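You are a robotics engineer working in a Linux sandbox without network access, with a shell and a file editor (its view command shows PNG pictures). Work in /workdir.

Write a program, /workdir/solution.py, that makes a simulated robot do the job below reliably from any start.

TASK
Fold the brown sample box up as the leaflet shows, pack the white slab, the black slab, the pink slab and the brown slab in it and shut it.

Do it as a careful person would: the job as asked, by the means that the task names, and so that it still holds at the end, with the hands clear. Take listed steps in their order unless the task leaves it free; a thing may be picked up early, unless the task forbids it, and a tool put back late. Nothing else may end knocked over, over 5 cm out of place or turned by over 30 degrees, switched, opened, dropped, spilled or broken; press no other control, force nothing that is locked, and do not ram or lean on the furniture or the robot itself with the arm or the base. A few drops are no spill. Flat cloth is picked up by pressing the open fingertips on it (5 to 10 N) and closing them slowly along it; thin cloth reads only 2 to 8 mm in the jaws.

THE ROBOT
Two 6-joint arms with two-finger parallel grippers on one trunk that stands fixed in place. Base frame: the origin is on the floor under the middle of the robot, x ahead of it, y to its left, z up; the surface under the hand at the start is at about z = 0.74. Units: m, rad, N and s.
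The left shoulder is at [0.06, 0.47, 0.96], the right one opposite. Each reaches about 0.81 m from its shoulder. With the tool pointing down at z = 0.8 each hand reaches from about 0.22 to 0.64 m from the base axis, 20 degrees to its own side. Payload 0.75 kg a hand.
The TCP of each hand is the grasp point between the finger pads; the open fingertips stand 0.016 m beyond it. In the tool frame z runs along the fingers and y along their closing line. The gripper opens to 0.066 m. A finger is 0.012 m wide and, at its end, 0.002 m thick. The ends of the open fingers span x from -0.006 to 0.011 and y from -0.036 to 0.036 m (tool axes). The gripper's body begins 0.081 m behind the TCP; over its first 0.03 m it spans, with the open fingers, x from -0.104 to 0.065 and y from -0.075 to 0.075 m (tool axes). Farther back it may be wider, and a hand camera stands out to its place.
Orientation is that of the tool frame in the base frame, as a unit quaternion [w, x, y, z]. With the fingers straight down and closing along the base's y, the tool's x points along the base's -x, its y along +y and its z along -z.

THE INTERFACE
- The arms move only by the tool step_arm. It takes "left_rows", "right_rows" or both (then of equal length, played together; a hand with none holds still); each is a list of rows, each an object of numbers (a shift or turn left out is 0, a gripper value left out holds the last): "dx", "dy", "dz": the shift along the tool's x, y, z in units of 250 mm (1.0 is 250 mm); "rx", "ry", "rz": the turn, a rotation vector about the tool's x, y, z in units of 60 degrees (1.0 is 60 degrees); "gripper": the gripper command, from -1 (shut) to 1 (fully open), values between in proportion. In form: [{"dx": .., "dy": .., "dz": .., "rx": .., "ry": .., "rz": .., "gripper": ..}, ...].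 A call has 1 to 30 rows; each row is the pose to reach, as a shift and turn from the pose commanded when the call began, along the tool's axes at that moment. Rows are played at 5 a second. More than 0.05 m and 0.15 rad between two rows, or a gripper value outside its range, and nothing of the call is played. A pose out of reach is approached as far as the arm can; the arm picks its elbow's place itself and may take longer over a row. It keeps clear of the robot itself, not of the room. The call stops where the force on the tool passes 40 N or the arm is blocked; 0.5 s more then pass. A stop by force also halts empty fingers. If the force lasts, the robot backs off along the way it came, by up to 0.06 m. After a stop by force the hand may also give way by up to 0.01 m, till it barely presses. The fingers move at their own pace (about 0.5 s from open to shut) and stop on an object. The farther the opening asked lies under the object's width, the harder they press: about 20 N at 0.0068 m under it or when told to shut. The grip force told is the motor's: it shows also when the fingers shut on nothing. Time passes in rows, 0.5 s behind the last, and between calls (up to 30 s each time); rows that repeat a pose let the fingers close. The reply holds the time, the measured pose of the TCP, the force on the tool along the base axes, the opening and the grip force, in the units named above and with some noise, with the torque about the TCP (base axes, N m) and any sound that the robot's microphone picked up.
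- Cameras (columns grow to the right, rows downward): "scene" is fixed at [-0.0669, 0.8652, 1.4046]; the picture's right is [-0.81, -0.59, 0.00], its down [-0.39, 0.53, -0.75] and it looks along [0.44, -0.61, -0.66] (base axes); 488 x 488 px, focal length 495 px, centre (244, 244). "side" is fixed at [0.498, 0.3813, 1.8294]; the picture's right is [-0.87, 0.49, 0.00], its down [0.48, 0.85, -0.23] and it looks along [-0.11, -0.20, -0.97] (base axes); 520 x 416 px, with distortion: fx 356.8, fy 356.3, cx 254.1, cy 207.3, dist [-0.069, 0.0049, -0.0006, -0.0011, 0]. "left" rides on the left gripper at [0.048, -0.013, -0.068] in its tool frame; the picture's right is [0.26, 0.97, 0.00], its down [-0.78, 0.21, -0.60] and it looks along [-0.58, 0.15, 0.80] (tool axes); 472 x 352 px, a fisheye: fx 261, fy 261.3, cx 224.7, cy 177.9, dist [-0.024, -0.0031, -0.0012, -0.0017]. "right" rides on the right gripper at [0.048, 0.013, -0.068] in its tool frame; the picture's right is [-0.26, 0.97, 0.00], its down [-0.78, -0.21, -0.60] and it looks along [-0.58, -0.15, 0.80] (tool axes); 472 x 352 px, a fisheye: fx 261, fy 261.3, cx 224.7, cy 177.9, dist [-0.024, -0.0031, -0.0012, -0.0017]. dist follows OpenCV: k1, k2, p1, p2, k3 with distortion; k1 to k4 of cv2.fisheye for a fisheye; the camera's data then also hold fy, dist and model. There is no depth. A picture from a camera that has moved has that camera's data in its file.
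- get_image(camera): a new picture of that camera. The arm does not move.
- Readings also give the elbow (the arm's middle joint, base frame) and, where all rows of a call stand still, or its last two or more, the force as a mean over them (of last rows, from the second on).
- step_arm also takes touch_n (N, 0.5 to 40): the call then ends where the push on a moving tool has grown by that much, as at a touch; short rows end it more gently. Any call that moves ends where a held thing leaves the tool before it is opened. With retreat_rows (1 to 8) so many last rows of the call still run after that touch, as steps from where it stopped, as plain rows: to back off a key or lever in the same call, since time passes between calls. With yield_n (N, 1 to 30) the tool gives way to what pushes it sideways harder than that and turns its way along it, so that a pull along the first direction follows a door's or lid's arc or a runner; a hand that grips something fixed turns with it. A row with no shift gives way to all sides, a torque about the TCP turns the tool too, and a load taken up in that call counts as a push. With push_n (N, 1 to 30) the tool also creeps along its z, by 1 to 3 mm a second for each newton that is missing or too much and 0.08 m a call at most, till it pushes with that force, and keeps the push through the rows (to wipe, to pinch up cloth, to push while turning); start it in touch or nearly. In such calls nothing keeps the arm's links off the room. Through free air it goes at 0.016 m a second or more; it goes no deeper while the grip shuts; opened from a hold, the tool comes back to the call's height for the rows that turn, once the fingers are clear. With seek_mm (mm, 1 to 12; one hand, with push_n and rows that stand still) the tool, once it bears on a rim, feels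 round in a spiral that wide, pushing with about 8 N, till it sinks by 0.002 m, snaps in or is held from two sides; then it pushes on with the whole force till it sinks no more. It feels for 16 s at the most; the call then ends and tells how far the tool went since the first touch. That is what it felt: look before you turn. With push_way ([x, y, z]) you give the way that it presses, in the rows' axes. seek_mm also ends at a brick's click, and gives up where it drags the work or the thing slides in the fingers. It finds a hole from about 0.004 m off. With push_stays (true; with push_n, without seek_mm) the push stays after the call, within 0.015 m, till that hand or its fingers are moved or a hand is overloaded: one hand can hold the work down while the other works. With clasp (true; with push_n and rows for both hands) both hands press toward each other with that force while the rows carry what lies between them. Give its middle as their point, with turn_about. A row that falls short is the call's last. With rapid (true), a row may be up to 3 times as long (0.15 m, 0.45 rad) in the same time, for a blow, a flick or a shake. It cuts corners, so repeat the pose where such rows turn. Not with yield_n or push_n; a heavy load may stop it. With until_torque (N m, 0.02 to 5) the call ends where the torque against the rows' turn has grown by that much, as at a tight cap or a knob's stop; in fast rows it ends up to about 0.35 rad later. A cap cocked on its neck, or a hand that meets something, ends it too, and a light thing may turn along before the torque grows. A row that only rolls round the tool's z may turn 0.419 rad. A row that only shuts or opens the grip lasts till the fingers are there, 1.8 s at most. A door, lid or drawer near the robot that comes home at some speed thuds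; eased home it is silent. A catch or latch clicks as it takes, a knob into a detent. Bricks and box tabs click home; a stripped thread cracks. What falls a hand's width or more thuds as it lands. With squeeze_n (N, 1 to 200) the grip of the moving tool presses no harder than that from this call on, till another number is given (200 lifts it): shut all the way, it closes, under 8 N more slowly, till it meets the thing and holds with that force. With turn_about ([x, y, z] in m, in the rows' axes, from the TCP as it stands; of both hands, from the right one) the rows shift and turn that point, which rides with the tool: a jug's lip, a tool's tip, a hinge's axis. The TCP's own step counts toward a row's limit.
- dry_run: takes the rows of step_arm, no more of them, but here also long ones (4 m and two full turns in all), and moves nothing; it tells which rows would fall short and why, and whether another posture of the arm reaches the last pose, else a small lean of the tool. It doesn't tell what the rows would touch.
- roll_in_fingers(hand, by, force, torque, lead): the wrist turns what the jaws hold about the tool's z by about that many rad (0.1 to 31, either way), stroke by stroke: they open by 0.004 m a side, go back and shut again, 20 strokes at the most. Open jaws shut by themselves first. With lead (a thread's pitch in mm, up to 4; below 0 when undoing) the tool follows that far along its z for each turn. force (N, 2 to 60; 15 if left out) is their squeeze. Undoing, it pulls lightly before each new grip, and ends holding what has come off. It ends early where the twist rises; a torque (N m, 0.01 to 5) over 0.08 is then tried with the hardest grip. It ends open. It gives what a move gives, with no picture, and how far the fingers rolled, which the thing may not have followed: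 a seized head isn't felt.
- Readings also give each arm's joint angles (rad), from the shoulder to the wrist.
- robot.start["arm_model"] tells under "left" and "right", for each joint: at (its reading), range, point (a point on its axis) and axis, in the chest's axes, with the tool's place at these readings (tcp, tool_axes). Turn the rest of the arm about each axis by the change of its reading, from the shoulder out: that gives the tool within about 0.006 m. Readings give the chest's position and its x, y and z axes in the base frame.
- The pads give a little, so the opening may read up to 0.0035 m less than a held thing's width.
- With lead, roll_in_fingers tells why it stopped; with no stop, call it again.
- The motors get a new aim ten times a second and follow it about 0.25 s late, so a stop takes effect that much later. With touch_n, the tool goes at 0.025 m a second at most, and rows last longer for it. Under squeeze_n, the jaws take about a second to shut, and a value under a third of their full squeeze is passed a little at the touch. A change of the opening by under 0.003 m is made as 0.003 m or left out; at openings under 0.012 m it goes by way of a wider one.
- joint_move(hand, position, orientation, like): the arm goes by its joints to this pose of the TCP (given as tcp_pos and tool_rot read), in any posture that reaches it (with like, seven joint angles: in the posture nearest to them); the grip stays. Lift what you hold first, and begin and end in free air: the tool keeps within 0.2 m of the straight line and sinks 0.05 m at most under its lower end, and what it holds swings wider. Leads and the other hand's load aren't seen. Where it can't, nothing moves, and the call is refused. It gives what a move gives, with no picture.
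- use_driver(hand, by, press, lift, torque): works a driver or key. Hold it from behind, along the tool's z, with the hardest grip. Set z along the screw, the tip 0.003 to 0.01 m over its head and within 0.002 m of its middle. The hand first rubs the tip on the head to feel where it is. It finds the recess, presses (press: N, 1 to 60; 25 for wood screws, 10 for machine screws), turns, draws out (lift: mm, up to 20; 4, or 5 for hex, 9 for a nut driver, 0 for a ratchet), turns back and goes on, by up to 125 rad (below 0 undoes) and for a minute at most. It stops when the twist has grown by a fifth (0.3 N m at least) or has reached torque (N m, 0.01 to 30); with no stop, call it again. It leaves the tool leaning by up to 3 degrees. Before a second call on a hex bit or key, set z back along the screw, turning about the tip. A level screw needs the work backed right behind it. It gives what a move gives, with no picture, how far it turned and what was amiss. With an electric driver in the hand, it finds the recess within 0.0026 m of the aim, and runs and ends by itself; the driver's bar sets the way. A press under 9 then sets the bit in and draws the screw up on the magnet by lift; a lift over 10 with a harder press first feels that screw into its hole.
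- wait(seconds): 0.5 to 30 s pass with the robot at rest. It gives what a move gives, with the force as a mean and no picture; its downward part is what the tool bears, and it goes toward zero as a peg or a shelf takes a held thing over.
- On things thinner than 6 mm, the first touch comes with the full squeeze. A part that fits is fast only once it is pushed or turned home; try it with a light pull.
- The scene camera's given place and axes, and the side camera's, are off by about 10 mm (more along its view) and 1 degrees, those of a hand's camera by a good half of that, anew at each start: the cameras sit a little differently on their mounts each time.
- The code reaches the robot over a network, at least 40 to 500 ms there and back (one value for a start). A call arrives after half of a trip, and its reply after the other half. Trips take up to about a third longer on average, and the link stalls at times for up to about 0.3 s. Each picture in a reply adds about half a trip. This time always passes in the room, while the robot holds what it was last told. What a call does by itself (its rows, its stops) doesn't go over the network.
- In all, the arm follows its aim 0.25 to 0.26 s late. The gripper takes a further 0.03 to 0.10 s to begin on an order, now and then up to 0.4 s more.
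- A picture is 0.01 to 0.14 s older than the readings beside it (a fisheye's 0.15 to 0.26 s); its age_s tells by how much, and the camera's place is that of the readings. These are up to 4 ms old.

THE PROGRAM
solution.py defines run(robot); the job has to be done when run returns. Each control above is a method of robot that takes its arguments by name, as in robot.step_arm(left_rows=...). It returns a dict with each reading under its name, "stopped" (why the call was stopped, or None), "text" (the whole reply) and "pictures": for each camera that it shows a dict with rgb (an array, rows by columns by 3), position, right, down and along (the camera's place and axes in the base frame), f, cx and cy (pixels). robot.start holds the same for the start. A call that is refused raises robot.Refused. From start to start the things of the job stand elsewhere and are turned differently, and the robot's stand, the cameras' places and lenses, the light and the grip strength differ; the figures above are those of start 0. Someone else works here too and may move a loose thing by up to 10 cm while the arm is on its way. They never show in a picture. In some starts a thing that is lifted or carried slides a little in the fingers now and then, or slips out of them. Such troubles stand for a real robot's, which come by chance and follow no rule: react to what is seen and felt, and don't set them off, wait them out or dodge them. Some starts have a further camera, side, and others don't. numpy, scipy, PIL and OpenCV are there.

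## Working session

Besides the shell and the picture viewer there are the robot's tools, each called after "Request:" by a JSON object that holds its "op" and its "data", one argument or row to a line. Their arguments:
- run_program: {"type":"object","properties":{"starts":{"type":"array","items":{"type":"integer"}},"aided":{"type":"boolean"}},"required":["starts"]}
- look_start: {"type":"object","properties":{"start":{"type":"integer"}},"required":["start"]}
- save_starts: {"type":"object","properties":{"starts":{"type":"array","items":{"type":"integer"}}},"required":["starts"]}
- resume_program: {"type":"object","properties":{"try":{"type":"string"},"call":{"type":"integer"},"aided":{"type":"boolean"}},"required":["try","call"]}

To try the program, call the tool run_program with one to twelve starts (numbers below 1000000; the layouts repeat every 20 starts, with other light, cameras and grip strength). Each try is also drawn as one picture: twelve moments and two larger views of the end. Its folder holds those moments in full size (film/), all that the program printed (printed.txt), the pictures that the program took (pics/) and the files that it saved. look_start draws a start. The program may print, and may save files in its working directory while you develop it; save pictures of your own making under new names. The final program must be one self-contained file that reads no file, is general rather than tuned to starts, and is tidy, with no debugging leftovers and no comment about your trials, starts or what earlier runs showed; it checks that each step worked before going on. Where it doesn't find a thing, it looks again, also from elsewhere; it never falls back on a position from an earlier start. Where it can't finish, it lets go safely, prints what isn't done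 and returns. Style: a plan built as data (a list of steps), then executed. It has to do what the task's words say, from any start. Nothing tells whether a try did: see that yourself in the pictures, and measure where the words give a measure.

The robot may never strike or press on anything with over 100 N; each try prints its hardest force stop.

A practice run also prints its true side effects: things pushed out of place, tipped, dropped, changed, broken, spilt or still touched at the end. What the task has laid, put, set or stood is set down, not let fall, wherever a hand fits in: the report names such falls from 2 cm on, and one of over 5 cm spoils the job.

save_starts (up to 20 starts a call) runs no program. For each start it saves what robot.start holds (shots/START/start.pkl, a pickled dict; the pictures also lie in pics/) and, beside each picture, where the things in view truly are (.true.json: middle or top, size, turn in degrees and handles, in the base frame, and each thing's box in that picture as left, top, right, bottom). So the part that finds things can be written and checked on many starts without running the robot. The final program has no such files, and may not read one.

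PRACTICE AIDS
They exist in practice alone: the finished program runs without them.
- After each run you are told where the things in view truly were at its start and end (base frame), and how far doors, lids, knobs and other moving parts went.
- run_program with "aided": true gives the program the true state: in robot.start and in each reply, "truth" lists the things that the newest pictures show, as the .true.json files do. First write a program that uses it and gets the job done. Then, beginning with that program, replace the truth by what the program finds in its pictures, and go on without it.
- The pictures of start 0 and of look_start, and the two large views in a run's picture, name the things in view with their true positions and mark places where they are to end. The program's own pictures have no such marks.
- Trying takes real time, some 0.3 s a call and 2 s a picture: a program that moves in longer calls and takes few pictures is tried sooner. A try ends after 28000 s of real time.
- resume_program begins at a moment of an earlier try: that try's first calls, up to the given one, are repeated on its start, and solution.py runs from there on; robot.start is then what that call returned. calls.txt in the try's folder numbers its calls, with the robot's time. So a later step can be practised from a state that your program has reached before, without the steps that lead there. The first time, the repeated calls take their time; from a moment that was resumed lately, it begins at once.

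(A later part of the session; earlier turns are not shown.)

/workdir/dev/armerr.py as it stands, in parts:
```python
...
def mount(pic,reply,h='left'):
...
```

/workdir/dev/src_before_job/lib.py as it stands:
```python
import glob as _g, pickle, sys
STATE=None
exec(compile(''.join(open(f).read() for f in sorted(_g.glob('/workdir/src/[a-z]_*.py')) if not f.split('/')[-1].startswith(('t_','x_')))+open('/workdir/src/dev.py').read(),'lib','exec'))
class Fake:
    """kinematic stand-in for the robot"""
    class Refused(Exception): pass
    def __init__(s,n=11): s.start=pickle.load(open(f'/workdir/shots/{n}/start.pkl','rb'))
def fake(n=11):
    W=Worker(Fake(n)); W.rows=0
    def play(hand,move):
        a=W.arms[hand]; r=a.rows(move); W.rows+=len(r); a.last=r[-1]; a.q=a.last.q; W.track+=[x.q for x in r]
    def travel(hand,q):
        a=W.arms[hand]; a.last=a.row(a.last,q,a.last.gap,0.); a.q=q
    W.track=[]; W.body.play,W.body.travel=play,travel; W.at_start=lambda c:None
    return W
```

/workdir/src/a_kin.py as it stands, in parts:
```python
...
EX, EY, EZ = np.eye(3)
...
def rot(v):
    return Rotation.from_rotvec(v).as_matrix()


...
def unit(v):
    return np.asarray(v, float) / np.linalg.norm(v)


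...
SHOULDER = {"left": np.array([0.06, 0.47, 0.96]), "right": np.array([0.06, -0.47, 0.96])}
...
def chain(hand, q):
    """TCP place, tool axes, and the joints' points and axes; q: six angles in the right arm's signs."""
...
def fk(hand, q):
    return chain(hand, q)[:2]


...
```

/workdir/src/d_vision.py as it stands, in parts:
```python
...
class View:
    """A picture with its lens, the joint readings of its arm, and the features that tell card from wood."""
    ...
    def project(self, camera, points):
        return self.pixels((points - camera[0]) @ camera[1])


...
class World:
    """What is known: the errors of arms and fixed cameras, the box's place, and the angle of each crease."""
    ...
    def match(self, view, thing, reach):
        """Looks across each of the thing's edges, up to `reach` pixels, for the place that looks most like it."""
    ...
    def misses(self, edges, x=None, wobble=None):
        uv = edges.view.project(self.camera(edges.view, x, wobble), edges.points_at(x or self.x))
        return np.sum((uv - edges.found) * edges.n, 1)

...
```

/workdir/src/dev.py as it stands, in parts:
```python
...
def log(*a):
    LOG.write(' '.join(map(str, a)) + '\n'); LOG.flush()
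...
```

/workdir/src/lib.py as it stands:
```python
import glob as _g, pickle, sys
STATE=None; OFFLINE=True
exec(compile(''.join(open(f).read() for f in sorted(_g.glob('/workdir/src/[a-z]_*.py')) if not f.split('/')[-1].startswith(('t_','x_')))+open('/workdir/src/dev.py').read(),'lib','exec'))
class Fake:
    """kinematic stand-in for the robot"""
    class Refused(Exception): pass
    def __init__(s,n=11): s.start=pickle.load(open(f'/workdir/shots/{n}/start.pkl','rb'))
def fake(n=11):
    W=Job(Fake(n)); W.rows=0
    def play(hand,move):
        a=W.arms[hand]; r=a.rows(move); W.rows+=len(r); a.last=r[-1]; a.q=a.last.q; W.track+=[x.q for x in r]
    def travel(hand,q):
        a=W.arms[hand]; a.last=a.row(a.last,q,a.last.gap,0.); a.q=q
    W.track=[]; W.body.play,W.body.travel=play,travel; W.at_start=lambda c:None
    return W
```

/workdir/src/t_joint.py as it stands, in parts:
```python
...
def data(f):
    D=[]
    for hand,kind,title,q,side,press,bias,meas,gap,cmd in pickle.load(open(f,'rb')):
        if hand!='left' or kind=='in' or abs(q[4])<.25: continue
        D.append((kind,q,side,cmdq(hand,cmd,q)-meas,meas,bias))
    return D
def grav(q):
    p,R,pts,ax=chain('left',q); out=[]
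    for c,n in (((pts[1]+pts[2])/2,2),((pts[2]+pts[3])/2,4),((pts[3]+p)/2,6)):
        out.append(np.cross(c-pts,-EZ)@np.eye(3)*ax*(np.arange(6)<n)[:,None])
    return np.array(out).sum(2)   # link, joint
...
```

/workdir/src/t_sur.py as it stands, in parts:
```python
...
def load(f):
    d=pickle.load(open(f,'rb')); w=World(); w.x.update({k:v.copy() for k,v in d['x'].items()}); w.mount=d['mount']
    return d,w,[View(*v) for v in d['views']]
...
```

View /workdir/pics/tmp.png

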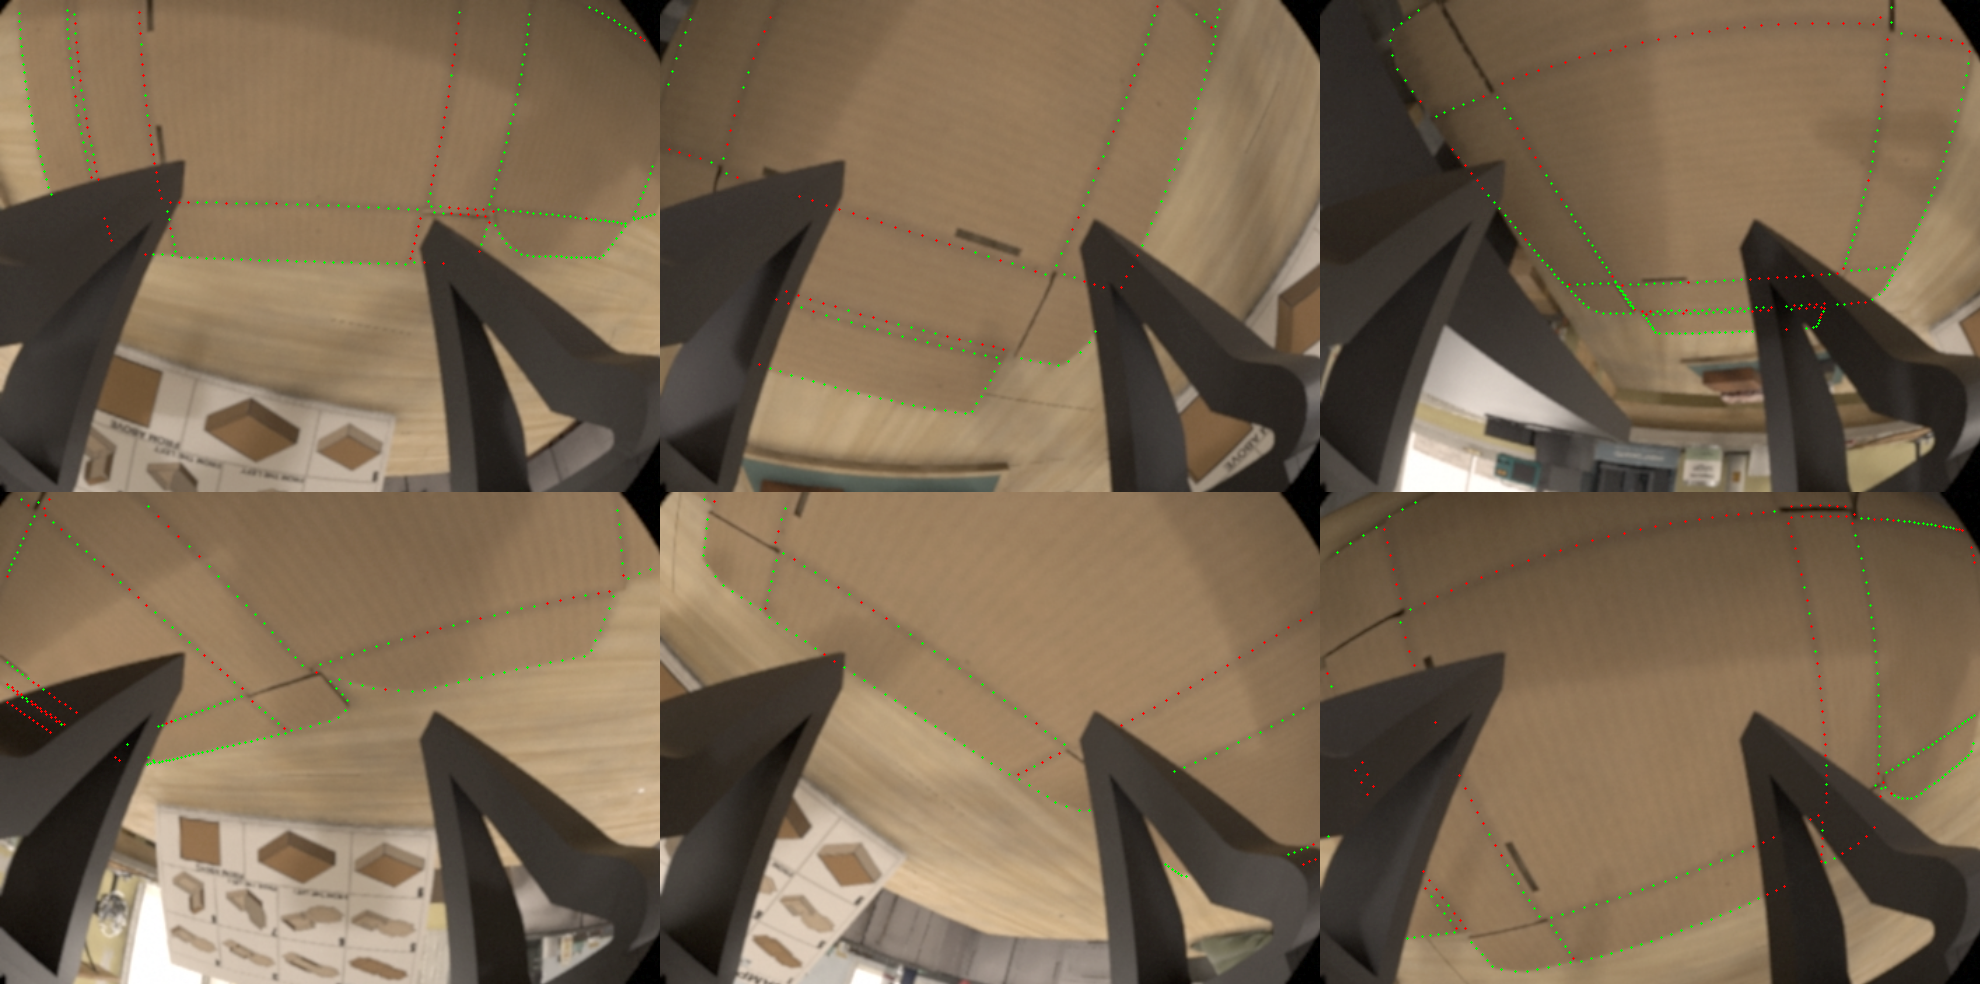

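```bash
cd /workdir/src; cat > t_joint2.py <<'EOF'
from t_joint import *
np.set_printoptions(precision=2)
for f in sorted(glob.glob('../runs/049*/joints.pkl')):
    D=[x for x in data(f) if x[0]=='free']; print(f,len(D))
    G=np.array([grav(x[4]) for x in D]); S=np.array([x[2] for x in D]); E=np.array([x[3] for x in D])*1000
    for j in range(6):
        for sg in (1,-1):
            m=S[:,j]*sg>.99
            if m.sum()<12: continue
            g=G[m,:,j]@np.array([1.,1.,1.3]); A=np.c_[np.ones(m.sum()),g]
            r=least_squares(lambda c:A@c-E[m,j],[0,0],loss='soft_l1')
            print('  j',j,sg,'n',m.sum(),'g range %.2f %.2f'%(g.min(),g.max()),'coef',r.x,'mad %.1f -> %.1f'%(1.48*np.median(abs(E[m,j]-np.median(E[m,j]))),1.48*np.median(abs(r.fun))),'p90 %.1f'%np.percentile(abs(r.fun),90))
EOF
python3 t_joint2.py
```

```text
../runs/049_start11/joints.pkl 207
  j 0 1 n 116 g range 0.00 0.00 coef [2.44 0.  ] mad 1.5 -> 1.5 p90 2.6
  j 0 -1 n 80 g range 0.00 0.00 coef [-2.5  0. ] mad 1.9 -> 1.9 p90 3.0
  j 1 1 n 124 g range 0.42 1.22 coef [  8.64 -11.88] mad 2.7 -> 1.9 p90 3.4
  j 1 -1 n 83 g range 0.35 1.16 coef [-10.91 -33.15] mad 10.1 -> 1.9 p90 4.6
  j 2 1 n 85 g range 0.20 0.52 coef [ 5.04 -8.06] mad 2.7 -> 2.6 p90 4.7
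  j 2 -1 n 122 g range 0.14 0.53 coef [-13.46   2.91] mad 2.1 -> 2.0 p90 4.1
  j 3 1 n 127 g range -0.05 0.01 coef [   1.08 -155.68] mad 1.8 -> 2.0 p90 2.9
  j 3 -1 n 74 g range -0.04 0.05 coef [ -1.54 -42.47] mad 2.8 -> 2.8 p90 6.4
  j 4 1 n 119 g range -0.10 0.09 coef [  2.96 -29.25] mad 3.1 -> 3.0 p90 5.6
  j 4 -1 n 82 g range -0.12 0.04 coef [ -3.91 -35.75] mad 4.0 -> 3.7 p90 5.0
  j 5 1 n 71 g range -0.00 0.00 coef [1.29 0.  ] mad 3.5 -> 3.5 p90 5.6
  j 5 -1 n 130 g range -0.00 0.00 coef [-3.83  0.  ] mad 4.0 -> 3.9 p90 5.9
../runs/049_start2/joints.pkl 245
  j 0 1 n 124 g range 0.00 0.00 coef [2.43 0.  ] mad 1.7 -> 1.7 p90 3.0
  j 0 -1 n 115 g range 0.00 0.00 coef [-2.19  0.  ] mad 1.8 -> 1.8 p90 3.2
  j 1 1 n 139 g range 0.40 1.23 coef [ 4.93 -8.54] mad 2.7 -> 1.7 p90 2.9
  j 1 -1 n 106 g range 0.36 1.16 coef [ -9.6  -31.09] mad 7.2 -> 2.3 p90 4.5
  j 2 1 n 101 g range 0.20 0.52 coef [ 2.47 -2.86] mad 3.2 -> 3.3 p90 4.1
  j 2 -1 n 142 g range 0.31 0.53 coef [ -3.12 -19.18] mad 2.8 -> 2.6 p90 4.5
  j 3 1 n 155 g range -0.05 0.01 coef [  0.53 -98.5 ] mad 1.9 -> 1.8 p90 3.3
  j 3 -1 n 82 g range -0.05 0.03 coef [ -1.73 -23.72] mad 3.0 -> 3.0 p90 5.4
  j 4 1 n 149 g range -0.10 0.09 coef [ 4.28 -5.52] mad 3.5 -> 3.5 p90 4.8
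  j 4 -1 n 91 g range -0.08 0.03 coef [ -4.99 -36.99] mad 3.0 -> 2.9 p90 4.0
  j 5 1 n 88 g range -0.00 0.00 coef [2.59 0.  ] mad 4.4 -> 4.6 p90 7.2
  j 5 -1 n 145 g range -0.00 0.00 coef [-4.77  0.  ] mad 4.3 -> 4.4 p90 6.9
../runs/049_start4/joints.pkl 54
  j 0 1 n 22 g range 0.00 0.00 coef [3.73 0.  ] mad 2.1 -> 2.1 p90 3.1
  j 0 -1 n 32 g range 0.00 0.00 coef [-2.13  0.  ] mad 2.2 -> 2.2 p90 3.3
  j 1 1 n 34 g range 0.68 1.22 coef [  7.4  -10.25] mad 2.3 -> 2.6 p90 3.3
  j 1 -1 n 18 g range 0.40 1.11 coef [ -9.96 -35.43] mad 6.5 -> 1.9 p90 2.9
  j 2 1 n 17 g range 0.36 0.51 coef [-3.16 12.01] mad 3.3 -> 3.9 p90 5.5
  j 2 -1 n 36 g range 0.35 0.53 coef [-9.17 -5.77] mad 2.6 -> 2.5 p90 6.3
  j 3 1 n 26 g range -0.03 0.01 coef [   0.99 -220.49] mad 1.5 -> 1.0 p90 1.9
  j 3 -1 n 21 g range 0.00 0.03 coef [ -1.65 -75.52] mad 2.3 -> 2.0 p90 3.6
  j 4 1 n 27 g range -0.04 0.00 coef [ 3.62 12.39] mad 2.6 -> 2.5 p90 4.0
  j 4 -1 n 27 g range -0.02 0.01 coef [-5.4  64.73] mad 4.6 -> 4.6 p90 5.4
  j 5 1 n 23 g range -0.00 0.00 coef [3.23 0.  ] mad 3.0 -> 3.1 p90 4.9
  j 5 -1 n 25 g range -0.00 0.00 coef [-2.47  0.  ] mad 4.3 -> 4.4 p90 6.7
../runs/049_start7/joints.pkl 21
  j 0 1 n 12 g range 0.00 0.00 coef [1.8 0. ] mad 2.6 -> 2.6 p90 2.8
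  j 2 -1 n 12 g range 0.40 0.51 coef [-11.71   2.33] mad 3.0 -> 2.9 p90 3.6
  j 3 -1 n 12 g range 0.01 0.03 coef [  -0.45 -168.72] mad 3.1 -> 3.0 p90 8.0
  j 4 1 n 12 g range -0.05 0.01 coef [ 2.42 78.59] mad 3.1 -> 1.6 p90 2.2
  j 5 1 n 12 g range -0.00 0.00 coef [1.58 0.  ] mad 2.2 -> 2.3 p90 5.4
```

```bash
cd /workdir/src; cat > t_bundle.py <<'EOF'
from lib import *
from t_joint import grav
import glob
np.set_printoptions(precision=1)
def collect(run):
    J=[x for x in pickle.load(open(run+'/joints.pkl','rb')) if x[0]=='left']; out=[]
    for f in sorted(glob.glob(run+'/views_*.pkl')):
        d=pickle.load(open(f,'rb'))
        if d['tag'] not in ('survey','blank','standoff'): continue
        w=World(); w.x.update(d['x']); w.mount=d['mount']
        b=d['truth']['brown sample box']; tp=np.array([*b['centre'][:2],np.radians(b['yaw'])])
        if b['tilt']: continue
        for name,lens,joints,gap in d['views']:
            if name!='left': continue
            v=View(name,lens,joints,gap)
            fit=w.fit([v],{'box':(w.x['box'].copy(),1e-6)},(8,5,3,2))
            if fit.share<.7 or fit.score<30: continue
            e=w.match(v,'box',2); m=(e.weight>.2)&(abs(w.misses(e))<1.5)
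            x=dict(w.x,box=tp); P=e.points_at(x)[m]
            k=[j for j in J if np.allclose(j[7],joints)]
            out.append(dict(lens={k:x for k,x in lens.items() if k!='rgb'},q=joints,side=k[-1][4],g=np.array([1,1,1.3])@grav(joints),P=P,found=e.found[m],n=e.n[m],w=e.weight[m],mount=w.mount['left'],tag=d['tag'],x=w.x['left'],f=f))
    return out
if __name__=='__main__':
    from multiprocessing import Pool
    runs=['../runs/049_start11','../runs/049_start2','../runs/049_start4','../runs/048_start11']
    runs=[r for r in runs if glob.glob(r+'/joints.pkl')]
    R=Pool(2).map(collect,runs); pickle.dump(dict(zip(runs,R)),open('/tmp/bundle.pkl','wb')); print([len(r) for r in R])
EOF
time python3 t_bundle.py; python3 - <<'EOF'
import json,glob
print(json.load(open(glob.glob('/workdir/shots/4/pics/*scene.true.json')[0]))['things'][:1])
EOF
```

```text
[135, 103, 25]
[{'name': 'brown sample box', 'centre': [0.288, 0.194, 0.741], 'size': [0.183, 0.193, 0.003], 'yaw': -6.0, 'tilt': 0, 'foot_top_z': [0.74, 0.743], 'box': [199, 214, 320, 316]}]
real	0m14.718s
user	0m27.440s
sys	0m0.534s
```

```bash
cd /workdir/src; cat > t_bundle2.py <<'EOF'
from lib import *
from scipy.linalg import block_diag
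from scipy.optimize import minimize
np.set_printoptions(precision=1)
R=pickle.load(open('/tmp/bundle.pkl','rb'))
def prep(D):
    for d in D:
        v=View.__new__(View); v.lens=d['lens']; x=D[0]['x']
        p,Rt=fk('left',d['q']+x[:6]); p=p+x[6:]; t,Rc=p+Rt@d['mount'][0],Rt@d['mount'][1]
        f=lambda w:np.sum((v.project((t+w[:3],rot(w[3:])@Rc),d['P'])-d['found'])*d['n'],1)*np.sqrt(d['w'])
        r=least_squares(lambda w:np.r_[f(w),w/.3],np.zeros(6),x_scale=[.01]*3+[.03]*3)
        d['what']=r.x; d['C']=np.linalg.inv(r.jac.T@r.jac)*1.0
        _,_,pts,ax=chain('left',d['q']+x[:6]); d['J']=np.vstack([np.cross(ax,t-pts).T,ax.T]); d['t']=t; d['Rt']=Rt
        c=d['P'].mean(0); d['B']=np.array([[1,0,0,0,0,0],[0,1,0,0,0,0],[*np.cross(EZ,t-c),0,0,1]]).T
def feats(d,model):
    J=d['J']; cols=[(J,.04),(np.eye(6)[:,:3],.008)]
    if 'mount' in model: cols+=[(np.vstack([d['Rt'],np.zeros((3,3))]),.001),(np.vstack([np.zeros((3,3)),d['Rt']]),.01)]
    if 'side' in model: cols+=[(J*d['side'],.01)]
    if 'grav' in model: cols+=[(J*d['g']*[0,1,2,10,10,0],.02)]
    if 'sgn' in model: cols+=[(J*np.tanh(d['g']/.01),.01)]
    if 'ecc' in model: cols+=[(J*np.sin(d['q']),.015),(J*np.cos(d['q']),.015)]
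    if 'gain' in model: cols+=[(J*d['q'],.015)]
    if 'tilt' in model: cols+=[(np.array([[*np.cross(a,d['t']-SHOULDER['left']),*a] for a in (EX,EY)]).T,.015)]
    if 'dh' in model:
        _,_,pts,ax=chain('left',d['q'])
        cols+=[(np.array([[*unit(b-a),0,0,0] for a,b in ((pts[1],pts[2]),(pts[2],pts[3]),(pts[3],d['t']))]).T,.003)]
        cols+=[(np.array([[*np.cross(n,d['t']-pts[i]),*n] for i in range(5) for n in [unit(np.cross(ax[i],ax[i+1])) if i!=1 else unit(pts[2]-pts[1])]]).T,.008)]
        cols+=[(np.array([[*ax[1],0,0,0]]).T,.003)]
    return np.hstack([c for c,s in cols]),np.concatenate([[s]*c.shape[1] for c,s in cols])
def solve(D,model,show=False):
    A=np.vstack([feats(d,model)[0] for d in D]); s=feats(D[0],model)[1]; y=np.concatenate([d['what'] for d in D])
    fs=sorted({d['f'] for d in D}); B=np.zeros((len(y),3*len(fs)))
    for i,d in enumerate(D): B[6*i:6*i+6,3*fs.index(d['f']):][:,:3]=d['B']
    K0=A*s**2@A.T+B*np.tile([.0004,.0004,.005],len(fs))**2@B.T+block_diag(*[d['C'] for d in D])
    def K(h): return K0+block_diag(*[np.diag([h[0]]*3+[h[1]]*3)**2+d['J']@d['J'].T*h[2]**2 for d in D])
    def nll(l):
        L=np.linalg.cholesky(K(np.exp(l))); z=np.linalg.solve(L,y); return .5*z@z+np.log(np.diag(L)).sum()
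    r=minimize(nll,np.log([.0005,.003,.001]),method='Nelder-Mead',options=dict(xatol=.15,fatol=.5,maxfev=40))
    th=s**2*(A.T@np.linalg.solve(K(np.exp(r.x)),y))
    return r.fun,np.exp(r.x)*1000,th*1000
if __name__=='__main__':
  for run,D in R.items():
    D=D[:60]; prep(D); print(run,len(D)); base=None
    for model in sys.argv[1:]:
        n,h,th=solve(D,model); base=base or n; print('  %-22s %.1f'%(model,n-base),h,th[9:])
EOF
time python3 t_bundle2.py none mount side grav sgn ecc gain tilt dh
```

```text
../runs/049_start11 60
  none                   0.0 [0.5 7.  0.3] []
  mount                  -149.0 [0.3 1.8 0.6] [  0.4  -0.2   0.4  -4.5 -11.3   0.3]
  side                   5.9 [0.7 5.9 0.2] [0.1 2.  1.3 0.2 3.5 0.4]
  grav                   7.7 [0.4 6.5 0.8] [ 0.   3.8 -0.3 -1.4  2.6  0. ]
  sgn                    3.7 [0.5 6.8 0.3] [ 0.   0.1  0.  -0.6 -0.7 -0. ]
  ecc                    3.2 [0.6 6.  0.2] [10.3  8.1  0.6  0.7 -9.2  1.9 -2.9 11.8  4.   5.4 -8.   1.5]
  gain                   2.5 [0.5 6.1 0.3] [ 5.9  2.8 -3.9  2.5 -0.4  1.1]
  tilt                   -9.4 [0.4 6.4 0.5] [ -2.4 -13. ]
  dh                     5.1 [0.5 6.8 0.5] [-1.5 -0.3  0.6 -3.8  1.5 -1.8 -5.2  5.9  1.1]
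../runs/049_start2 60
  none                   0.0 [0.6 3.5 0.5] []
  mount                  -68.2 [0.4 1.8 0.3] [-0.1 -0.1  0.3 -4.4 -3.6  0.4]
  side                   -4.1 [0.5 3.1 0.2] [-0.1  1.1 -0.1  0.4  1.9  0.8]
  grav                   0.2 [0.6 3.4 0.2] [  0.    1.2   4.7 -10.2   4.8   0. ]
  sgn                    3.1 [0.5 3.5 0.6] [ 0.   0.1 -0.1 -2.1 -0.1 -0. ]
  ecc                    -3.6 [0.5 3.2 0.3] [ 0.3 -2.7 -0.5  5.5 -1.5  1.4  4.6 10.4  7.   2.4  2.1  0.5]
  gain                   -7.2 [0.5 3.2 0.3] [ 0.8 -5.3 -6.1  5.3 -3.2  0.6]
  tilt                   -8.9 [0.6 3.2 0.2] [ 0.3 -7.2]
  dh                     -8.8 [0.4 3.4 0.2] [-1.9 -0.4 -0.6 -1.6 -3.3 -5.5 -8.1 -0.7  0.2]
../runs/049_start4 25
  none                   0.0 [0.1 4.7 0.4] []
  mount                  -66.1 [0.1 0.7 0.6] [ 0.5 -0.2  0.4  1.9 -8.5  0.9]
  side                   11.1 [0.1 4.2 0.3] [-0.4  1.2  1.   0.1  2.4 -0.4]
  grav                   4.8 [0.1 4.5 0.3] [0.  2.  3.1 7.4 1.2 0. ]
  sgn                    3.1 [0.1 4.7 0.4] [ 0.  -0.3  0.7  1.5  0.3  0. ]
  ecc                    8.8 [0.1 4.3 0.3] [  7.3  10.5  -3.5  -1.3 -16.8   4.2   1.2  21.2   2.8  -2.2 -10.3  -0.2]
  gain                   10.6 [0.1 4.5 0.4] [ 3.3  1.1 -1.9 -2.4 -1.   0.8]
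  tilt                   -2.4 [0.1 3.9 0.5] [ -8.9 -11. ]
  dh                     5.8 [0.1 4.6 0.4] [-0.3 -0.2  0.6  2.5  4.9 -2.1 -2.3  4.5  1.4]
real	0m3.317s
user	0m5.784s
sys	0m0.426s
```

```bash
cd /workdir/src; time python3 t_bundle2.py mount mount,side mount,grav mount,sgn mount,ecc mount,gain mount,tilt mount,dh
```

```text
../runs/049_start11 60
  mount                  0.0 [0.3 1.8 0.6] [  0.4  -0.2   0.4  -4.5 -11.3   0.3]
  mount,side             15.7 [0.4 1.7 0.5] [  0.4  -0.2   0.4  -4.2 -11.1   0.2   0.4   0.7   0.1   0.1   0.2   0.8]
  mount,grav             6.2 [0.4 1.8 0.5] [  0.5  -0.2  -0.2  -4.5 -11.2   0.2   0.    1.8   1.4  -2.3  -2.6   0. ]
  mount,sgn              3.2 [0.3 1.8 0.6] [  0.4  -0.1  -0.1  -4.5 -11.4   0.    0.    0.2   0.2  -0.3  -1.5  -0. ]
  mount,ecc              7.5 [0.3 1.7 0.6] [  0.7  -0.2  -0.5  -4.5 -11.3   0.   -2.   -1.5   1.3   2.5   9.6  -0.3   2.9   2.7   4.4  -1.1  13.1   1.6]
  mount,gain             3.0 [0.3 1.7 0.6] [  0.6  -0.2  -0.5  -4.4 -11.1   0.3   0.3  -1.6  -3.9   3.5  -3.    0.8]
  mount,tilt             -4.8 [0.4 1.9 0.4] [  0.4  -0.1   0.2  -4.1 -10.8   0.6   1.3  -3.8]
  mount,dh               1.0 [0.4 1.8 0.5] [  0.9  -0.4  -0.4  -4.8 -11.2   0.1  -1.4  -1.1  -0.5  -2.    1.4   1.    1.3   5.8   0.5]
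../runs/049_start2 60
  mount                  0.0 [0.4 1.8 0.3] [-0.1 -0.1  0.3 -4.4 -3.6  0.4]
  mount,side             16.9 [0.4 1.8 0.3] [-0.1 -0.1  0.2 -4.1 -3.4  0.5  0.2  0.2 -0.3  0.2  0.   0.7]
  mount,grav             3.4 [0.4 1.9 0.2] [-0.1 -0.1  0.1 -4.3 -3.6  0.6  0.  -1.8  3.7 -7.1  0.2  0. ]
  mount,sgn              3.5 [0.4 1.9 0.2] [-0.1 -0.1 -0.  -4.3 -3.6  0.5  0.   0.1  0.  -1.5 -0.1 -0. ]
  mount,ecc              5.2 [0.4 1.7 0.2] [ 0.1 -0.1 -0.5 -4.2 -3.6  0.4 -3.  -5.1  0.9  4.7  7.2  0.4  5.5  4.   5.1  2.  10.7  0.9]
  mount,gain             0.1 [0.4 1.7 0.3] [ 0.1 -0.2 -0.6 -4.2 -3.5  0.6 -1.  -5.8 -4.5  5.2 -3.1  0.5]
  mount,tilt             0.5 [0.4 1.8 0.3] [-0.1 -0.   0.1 -4.1 -3.2  0.3  0.3 -3.1]
  mount,dh               3.5 [0.4 2.  0.4] [ 0.4 -0.2 -0.2 -4.6 -3.2  0.2 -1.6 -1.  -0.7  0.1  1.3 -2.  -4.1  0.5  0.3]
../runs/049_start4 25
  mount                  0.0 [0.1 0.7 0.6] [ 0.5 -0.2  0.4  1.9 -8.5  0.9]
  mount,side             13.5 [0.2 0.2 0.6] [ 0.6 -0.2 -0.2  1.9 -8.8  1.1 -0.3  0.  -1.1 -0.1 -1.4 -0.2]
  mount,grav             6.4 [0.2 0.2 0.6] [ 0.6 -0.3  0.2  1.7 -8.3  1.2  0.   2.8 -1.7 -0.9  2.9  0. ]
  mount,sgn              1.7 [0.1 0.2 0.6] [ 0.6 -0.4  0.7  1.7 -8.5  1.6  0.  -0.3  0.9 -0.2  2.5  0. ]
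  mount,ecc              5.2 [0.1 0.2 0.6] [  0.9  -0.4  -0.4   1.8  -9.    1.3  -6.9  -4.1   0.6   0.  -11.9   0.2   1.5   5.7   3.2  -0.5  -1.2  -0.2]
  mount,gain             0.5 [0.1 0.2 0.6] [ 0.9 -0.4 -0.6  1.8 -9.   1.  -4.7 -5.8 -4.2 -0.4 -6.5 -0. ]
  mount,tilt             -2.2 [0.1 0.1 0.7] [ 0.5 -0.1 -0.2  2.  -7.7  0.8 -4.1 -4.7]
  mount,dh               0.0 [0.  0.  0.6] [ 1.4 -0.4 -0.5  0.9 -8.5  1.1 -1.1 -1.6 -1.1  4.5  4.6 -0.5  2.1  2.3  0.3]
real	0m2.748s
user	0m4.774s
sys	0m0.311s
```

```bash
cd /workdir
for r in 048_start11 048_start4 049_start11 049_start2; do echo "#### $r"; awk '/^== /{p=($0~/lift the (far|near) side|stand the/)} p' runs/$r/log.txt | grep -v standoff | cut -c1-110 | head -60; done | head -170
```

```text
#### 048_start11
== lift the far side (mark 21, 32 s)
  . e[-1 -1 -1] F[ 8 -2 14] g53.6 | box 374,269 y2 
  . e[-2 -1 -1] F[-2 -1 15] g44.8 | box 376,269 y1 
  . e[1 0 0] F[5 1 7] g44.4 | box 378,269 y3 t3 S+=46 BE+=-4 
  . e[ 2  0 -1] F[  7  -1 -14] g50.4 | box 377,270 y2 S+=20 BE+=1 
  survey#3 q0.84 S+19 d[1 1 0]  | box 377,270 y2 
== stand the far side up (mark 43, 81 s)
  . e[-1  0  1] F[ 3 -3  5] g48.4 | box 377,270 y2 
  . e[0 0 4] F[10 -4  1] g7.0 | box 359,263 y5 S+=61 
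  . e[-2 -1 -5] F[ 0  1 -7] g20.0 | box 344,263 y4 S+=29 
  find#5 [-4.  -3.4 -0.5] | box 344,263 y4 
  survey#6 q0.84 S+31 d[ 1  0 -1]  | box 344,263 y4 
  FAILED the left hand's jaws stand at 7.0 mm
== stand the far side up (mark 66, 132 s)
  . e[ 1 -2  0] F[ 4 -3  4] g47.8 | box 344,263 y4 
  . e[ 1 -1  0] F[10 -6 -2] g3.8 | box 339,261 y4 S+=76 
  . e[-1 -3  0] F[14 -9 -3] g2.0 | box 370,322 y1 S+=82 
  . e[ 0 -3  1] F[ 4 -3 11] g2.0 | box 371,325 y1 S+=139 FE+=-4 BE+=-4 
  . e[ 1 -2  2] F[-15   6   4] g1.8 | box 373,326 y0 t1 S+=73 FE+=-1 BE+=-1 
  . e[-1 -3  1] F[-20   7   5] g1.8 | box 414,327 y-1 
  . e[ 1 -1 -1] F[-22  10   1] g29.8 | box 414,327 y-1 
  survey#8 q0.86 S+75 d[0 2 0]  | box 414,327 y-1 
== lift the near side (mark 89, 192 s)
  . e[-2  1 -1] F[ 4  0 11] g54.0 | box 413,327 y-1 
  . e[-1  0 -1] F[-1  1  9] g44.8 | box 411,328 y-1 
  . e[0 0 0] F[-2  1  0] g17.0 | box 408,327 y0 S-=5 
  . e[ 0 -1  1] F[-2  1 -9] g27.0 | box 408,327 y0 
  find#10 [-4.  -0.4  0.6] | box 408,327 y0 
  survey#11 q0.82 S-5 d[1 1 0]  | box 408,327 y0 
  FAILED stopped in row 9 (left hand): the held thing left the tool; the commanded pose is now the measured on
== lift the near side (mark 115, 237 s)
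  . e[2 0 1] F[ 2  3 22] g53.6 | box 408,327 y0 
  . e[ 0  0 -1] F[ 4  1 10] g44.8 | box 406,326 y0 
  . e[ 3  1 -1] F[-12   1   5] g44.4 | box 410,326 y0 t3 S-=48 
  . e[ 1  0 -4] F[-3 -1 -8] g50.4 | box 413,326 y0 S-=21 
  survey#13 q0.84 S-20 d[ 0  1 -1] FE++4 | box 413,326 y0 
== stand the near side up (mark 137, 277 s)
  . e[-2  2  1] F[-3  2  8] g48.4 | box 413,326 y0 
  . e[ 2 -1  1] F[-11   4   6] g7.6 | box 435,325 y1 S-=57 
  . e[ 1 -1  0] F[  1   0 -11] g19.6 | box 448,327 y1 S-=27 
  find#15 [2.  2.7 0.7] | box 448,327 y1 
  survey#16 q0.81 S-23 d[1 2 0]  | box 448,327 y1 
  FAILED the left hand's jaws stand at 7.6 mm
== stand the near side up (mark 160, 319 s)
  . e[-1  1  0] F[-7  3  6] g49.0 | box 448,327 y1 
  . e[ 4 -1  2] F[-9  3  4] g2.0 | box 455,326 y2 S-=82 
  . e[3 0 2] F[11 -4 -4] g2.0 | box 420,324 y0 
  . e[4 0 2] F[-10   3  16] g2.0 | box 417,323 y0 S-=139 FE-=-3 BE-=-3 
  . e[2 0 2] F[10 -6 -6] g1.8 | box 417,325 y0 S-=73 
  . e[ 1 -1  2] F[-11   3   8] g1.8 | box 434,333 y0 
  . e[ 0  0 -1] F[ 8 -5 -8] g29.8 | box 435,334 y0 
  survey#18 q0.85 S-73 d[0 1 0]  | box 435,334 y0 
#### 048_start4
== lift the far side (mark 21, 27 s)
  . e[0 1 0] F[ 1  0 17] g53.6 | box 288,194 y-6 
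  . e[1 2 0] F[ 4 -2 18] g44.8 | box 291,194 y-6 
  . e[0 0 0] F[1 0 1] g9.2 | box 305,195 y-7 t2 
  . e[5 1 6] F[11 -5 -9] g20.4 | box 293,196 y-7 t13 
  find#3 [ 2.8 -1.8 -0.2] | box 296,196 y-7 
  survey#4 q0.82 S+-0 d[0 0 0]  | box 296,196 y-7 
  FAILED stopped in row 15 (left hand): the held thing left the tool; the commanded pose is now the measured o
== lift the far side (mark 47, 81 s)
  . e[1 2 0] F[ 5 -1 19] g54.0 | box 296,196 y-7 
  . e[-1  1  0] F[-2  1 19] g44.8 | box 298,196 y-7 
  . e[0 0 0] F[ 2 -1  1] g8.9 | box 310,196 y-9 t2 
  . e[ 1 -2  6] F[11 -7 -8] g19.6 | box 302,196 y-9 
  find#6 [ 4.8 -0.7  0.6] | box 302,196 y-9 
  survey#7 q0.82 S+1 d[0 1 0]  | box 302,196 y-9 
  FAILED stopped in row 15 (left hand): the held thing left the tool; the commanded pose is now the measured o
== lift the far side (mark 73, 132 s)
  . e[1 0 1] F[ 1  1 15] g53.6 | box 302,196 y-9 
  . e[-1  1  0] F[-1  0 16] g44.8 | box 304,196 y-9 
  . e[ 3 -2  4] F[ 6 -2  7] g44.8 | box 303,196 y-9 t3 S+=46 
  . e[3 0 3] F[  8  -4 -13] g49.6 | box 304,196 y-9 S+=20 
  survey#9 q0.83 S+19 d[0 1 0]  | box 304,196 y-9 
== stand the far side up (mark 96, 175 s)
  . e[1 0 0] F[ 4 -4  6] g48.5 | box 304,196 y-9 
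  . e[-1  1 -1] F[ 4 -1 -2] g10.4 | box 281,196 y-7 S+=51 
  . e[-1  1 -7] F[-2  2 -8] g20.0 | box 273,191 y-8 S+=23 
  find#11 [ 2.5 -0.5  0.1] | box 273,191 y-8 
  survey#12 q0.80 S+25 d[ 0  1 -1]  | box 273,191 y-8 
  FAILED the left hand's jaws stand at 10.4 mm
== stand the far side up (mark 119, 209 s)
  . e[-1  0  0] F[ 3 -5  5] g48.8 | box 273,191 y-8 
  . e[1 2 1] F[ 13 -10  -1] g7.4 | box 260,192 y-7 S+=64 
  . e[-2  0 -5] F[-2  2 -8] g20.4 | box 241,197 y-9 S+=29 
  find#14 [-5.7  0.6 -2. ] | box 241,197 y-9 
  survey#15 q0.82 S+31 d[-1  1 -1]  | box 241,197 y-9 
  FAILED the left hand's jaws stand at 7.4 mm
== stand the far side up (mark 142, 246 s)
  . e[0 0 0] F[ 3 -4  6] g46.6 | box 241,197 y-9 
  . e[ 0 -1  0] F[ 10 -10   0] g3.0 | box 237,197 y-9 S+=77 
  . e[-1 -1  0] F[-16   6   4] g2.6 | box 357,317 y0 
  . e[ 2 -3  3] F[ 2 -5 13] g2.2 | box 360,319 y0 S+=139 FE+=-4 BE+=-4 
  . e[-1 -1  1] F[-18   6   3] g1.9 | box 361,322 y-2 S+=73 FE+=-1 BE+=-1 
  . e[-2  0 -1] F[-22   9   5] g1.9 | box 402,321 y-2 
  . e[ 0  0 -2] F[-23  10   1] g30.0 | box 403,321 y-2 
  survey#17 q0.84 S+72 d[1 1 0]  | box 403,321 y-2 
== lift the near side (mark 165, 297 s)
  . e[-2  0 -1] F[ 3  0 10] g54.0 | box 403,321 y-2 
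  . e[-2  0 -1] F[ 5  1 15] g44.8 | box 400,322 y-1 
  . e[0 0 0] F[ 0  0 -1] g0.4 | box 400,321 y-1 S-=6 
  . e[2 0 2] F[-4  1 -8] g20.4 | box 400,321 y-1 
  find#19 [4.4 1.4 1.3] | box 400,321 y-1 
  survey#20 q0.83 S-8 d[0 1 0]  | box 400,321 y-1 
  FAILED stopped in row 10 (left hand): the held thing left the tool; the commanded pose is now the measured o
== lift the near side (mark 191, 337 s)
  . e[2 0 2] F[-1  1 19] g53.3 | box 400,321 y-1 
  . e[ 0  1 -1] F[ 4  2 10] g44.8 | box 397,321 y-1 
  . e[ 1 -1  0] F[-12   0   5] g44.8 | box 400,319 y-1 t3 S-=50 
  . e[-3 -1 -2] F[-4  0 -8] g49.6 | box 401,320 y0 S-=21 
  survey#22 q0.82 S-21 d[ 0  1 -1]  | box 401,320 y0 
== stand the near side up (mark 213, 374 s)
#### 049_start11
== lift the far side (mark 21, 34 s)
  . e[1 0 2] F[ 9  0 20] g54.2 | box 375,269 y1 
  . e[-2 -1 -1] F[-3  1 16] g44.8 | box 374,269 y1 
  . e[ 2 -2  1] F[5 1 6] g40.2 | box 378,268 y2 t3 S+=24 B=-6 
  . e[ 2 -1 -1] F[  7  -2 -13] g49.6 | box 381,267 y1 S+=17 B=-0 
  survey#3 q0.85 S+17 d[0 1 0]  | box 381,267 y1 
== stand the far side up (mark 40, 75 s)
  . e[ 0  0 -2] F[0 2 5] g47.6 | box 381,267 y1 
  . e[2 0 2] F[11 -1 -1] g8.4 | box 359,264 y2 S+=53 
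  . e[ 1 -5  5] F[14 -7  1] g7.0 | box 355,314 y3 S+=60 
  . e[-1  0 -3] F[-1  0 -9] g20.0 | box 341,318 y2 S+=29 
  find#5 [ 2.  -0.   0.7] | box 341,318 y2 
  survey#6 q0.86 S+30 d[ 1  0 -1]  | box 341,318 y2 
  FAILED the left hand's jaws stand at 7.0 mm
== stand the far side up (mark 61, 122 s)
  . e[0 0 0] F[ 4 -1  5] g48.2 | box 341,318 y2 
  . e[-1  0 -1] F[11 -3 -5] g3.6 | box 335,316 y2 S+=76 
  . e[ 0  1 -1] F[-14   4   3] g3.6 | box 367,325 y1 
  . e[0 1 0] F[-15   2   2] g2.4 | box 372,326 y0 
  . e[0 0 0] F[-16   4   2] g2.4 | box 373,326 y0 t1 
  . e[1 0 0] F[-15   4   3] g2.4 | box 373,328 y0 t1 
  . e[ 0  1 -2] F[-18   5   2] g2.4 | box 415,328 y0 
  . e[-2  2 -6] F[-3  0 -8] g30.4 | box 415,328 y0 
  survey#8 q0.87 S+78 d[0 0 0]  | box 415,328 y0 
== lift the near side (mark 88, 267 s)
  . e[0 1 1] F[-2  2 15] g54.0 | box 415,328 y0 
  . e[-1  1 -1] F[-3  2 12] g44.8 | box 412,328 y0 
  . e[0 0 0] F[5 0 0] g16.4 | box 411,327 y0 
  . e[1 1 2] F[ -2   1 -10] g26.2 | box 411,327 y0 
  find#10 [-5.3  0.2 -1.6] | box 411,327 y0 
  survey#11 q0.87 S-0 d[0 1 0]  | box 411,327 y0 
  FAILED stopped in row 6 (left hand): the held thing left the tool; the commanded pose is now the measured on
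== lift the near side (mark 111, 312 s)
  . e[1 2 1] F[ 1  0 20] g53.6 | box 411,327 y0 
  . e[0 2 0] F[-2  0  8] g44.8 | box 408,327 y0 
  . e[0 0 0] F[5 0 0] g24.8 | box 407,327 y1 
  . e[1 2 2] F[-3 -1 -8] g34.8 | box 407,327 y1 
  find#13 [4.  0.  1.1] | box 407,327 y1 
  survey#14 q0.87 S-1 d[ 0  0 -1]  | box 407,327 y1 
  FAILED stopped in row 7 (left hand): the held thing left the tool; the commanded pose is now the measured on
== lift the near side (mark 134, 356 s)
  . e[2 1 2] F[ 3  1 17] g54.0 | box 407,327 y1 
  . e[0 1 0] F[ 1  0 11] g44.8 | box 404,327 y1 
  . e[0 0 0] F[-2 -1 -1] g17.6 | box 403,327 y1 
  . e[4 0 3] F[ -2  -1 -10] g27.6 | box 403,327 y1 
  find#16 [-5.3 -0.3 -1.8] | box 403,327 y1 
  survey#17 q0.86 S-2 d[ 0  0 -1]  | box 403,327 y1 
  FAILED stopped in row 5 (left hand): the held thing left the tool; the commanded pose is now the measured on
== lift the near side (mark 157, 401 s)
  . e[1 2 1] F[ 0  2 26] g53.4 | box 403,327 y1 
  . e[ 0  1 -1] F[-1  2 11] g44.6 | box 400,326 y1 
  . e[ 1  1 -2] F[-11  -1   6] g44.4 | box 404,326 y1 t2 S-=46 BE-=-3 
  . e[ 0  2 -3] F[-2 -1 -7] g49.6 | box 402,327 y2 S-=20 BE-=1 
  survey#19 q0.86 S-19 d[0 1 0]  | box 402,327 y2 
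== stand the near side up (mark 176, 436 s)
```

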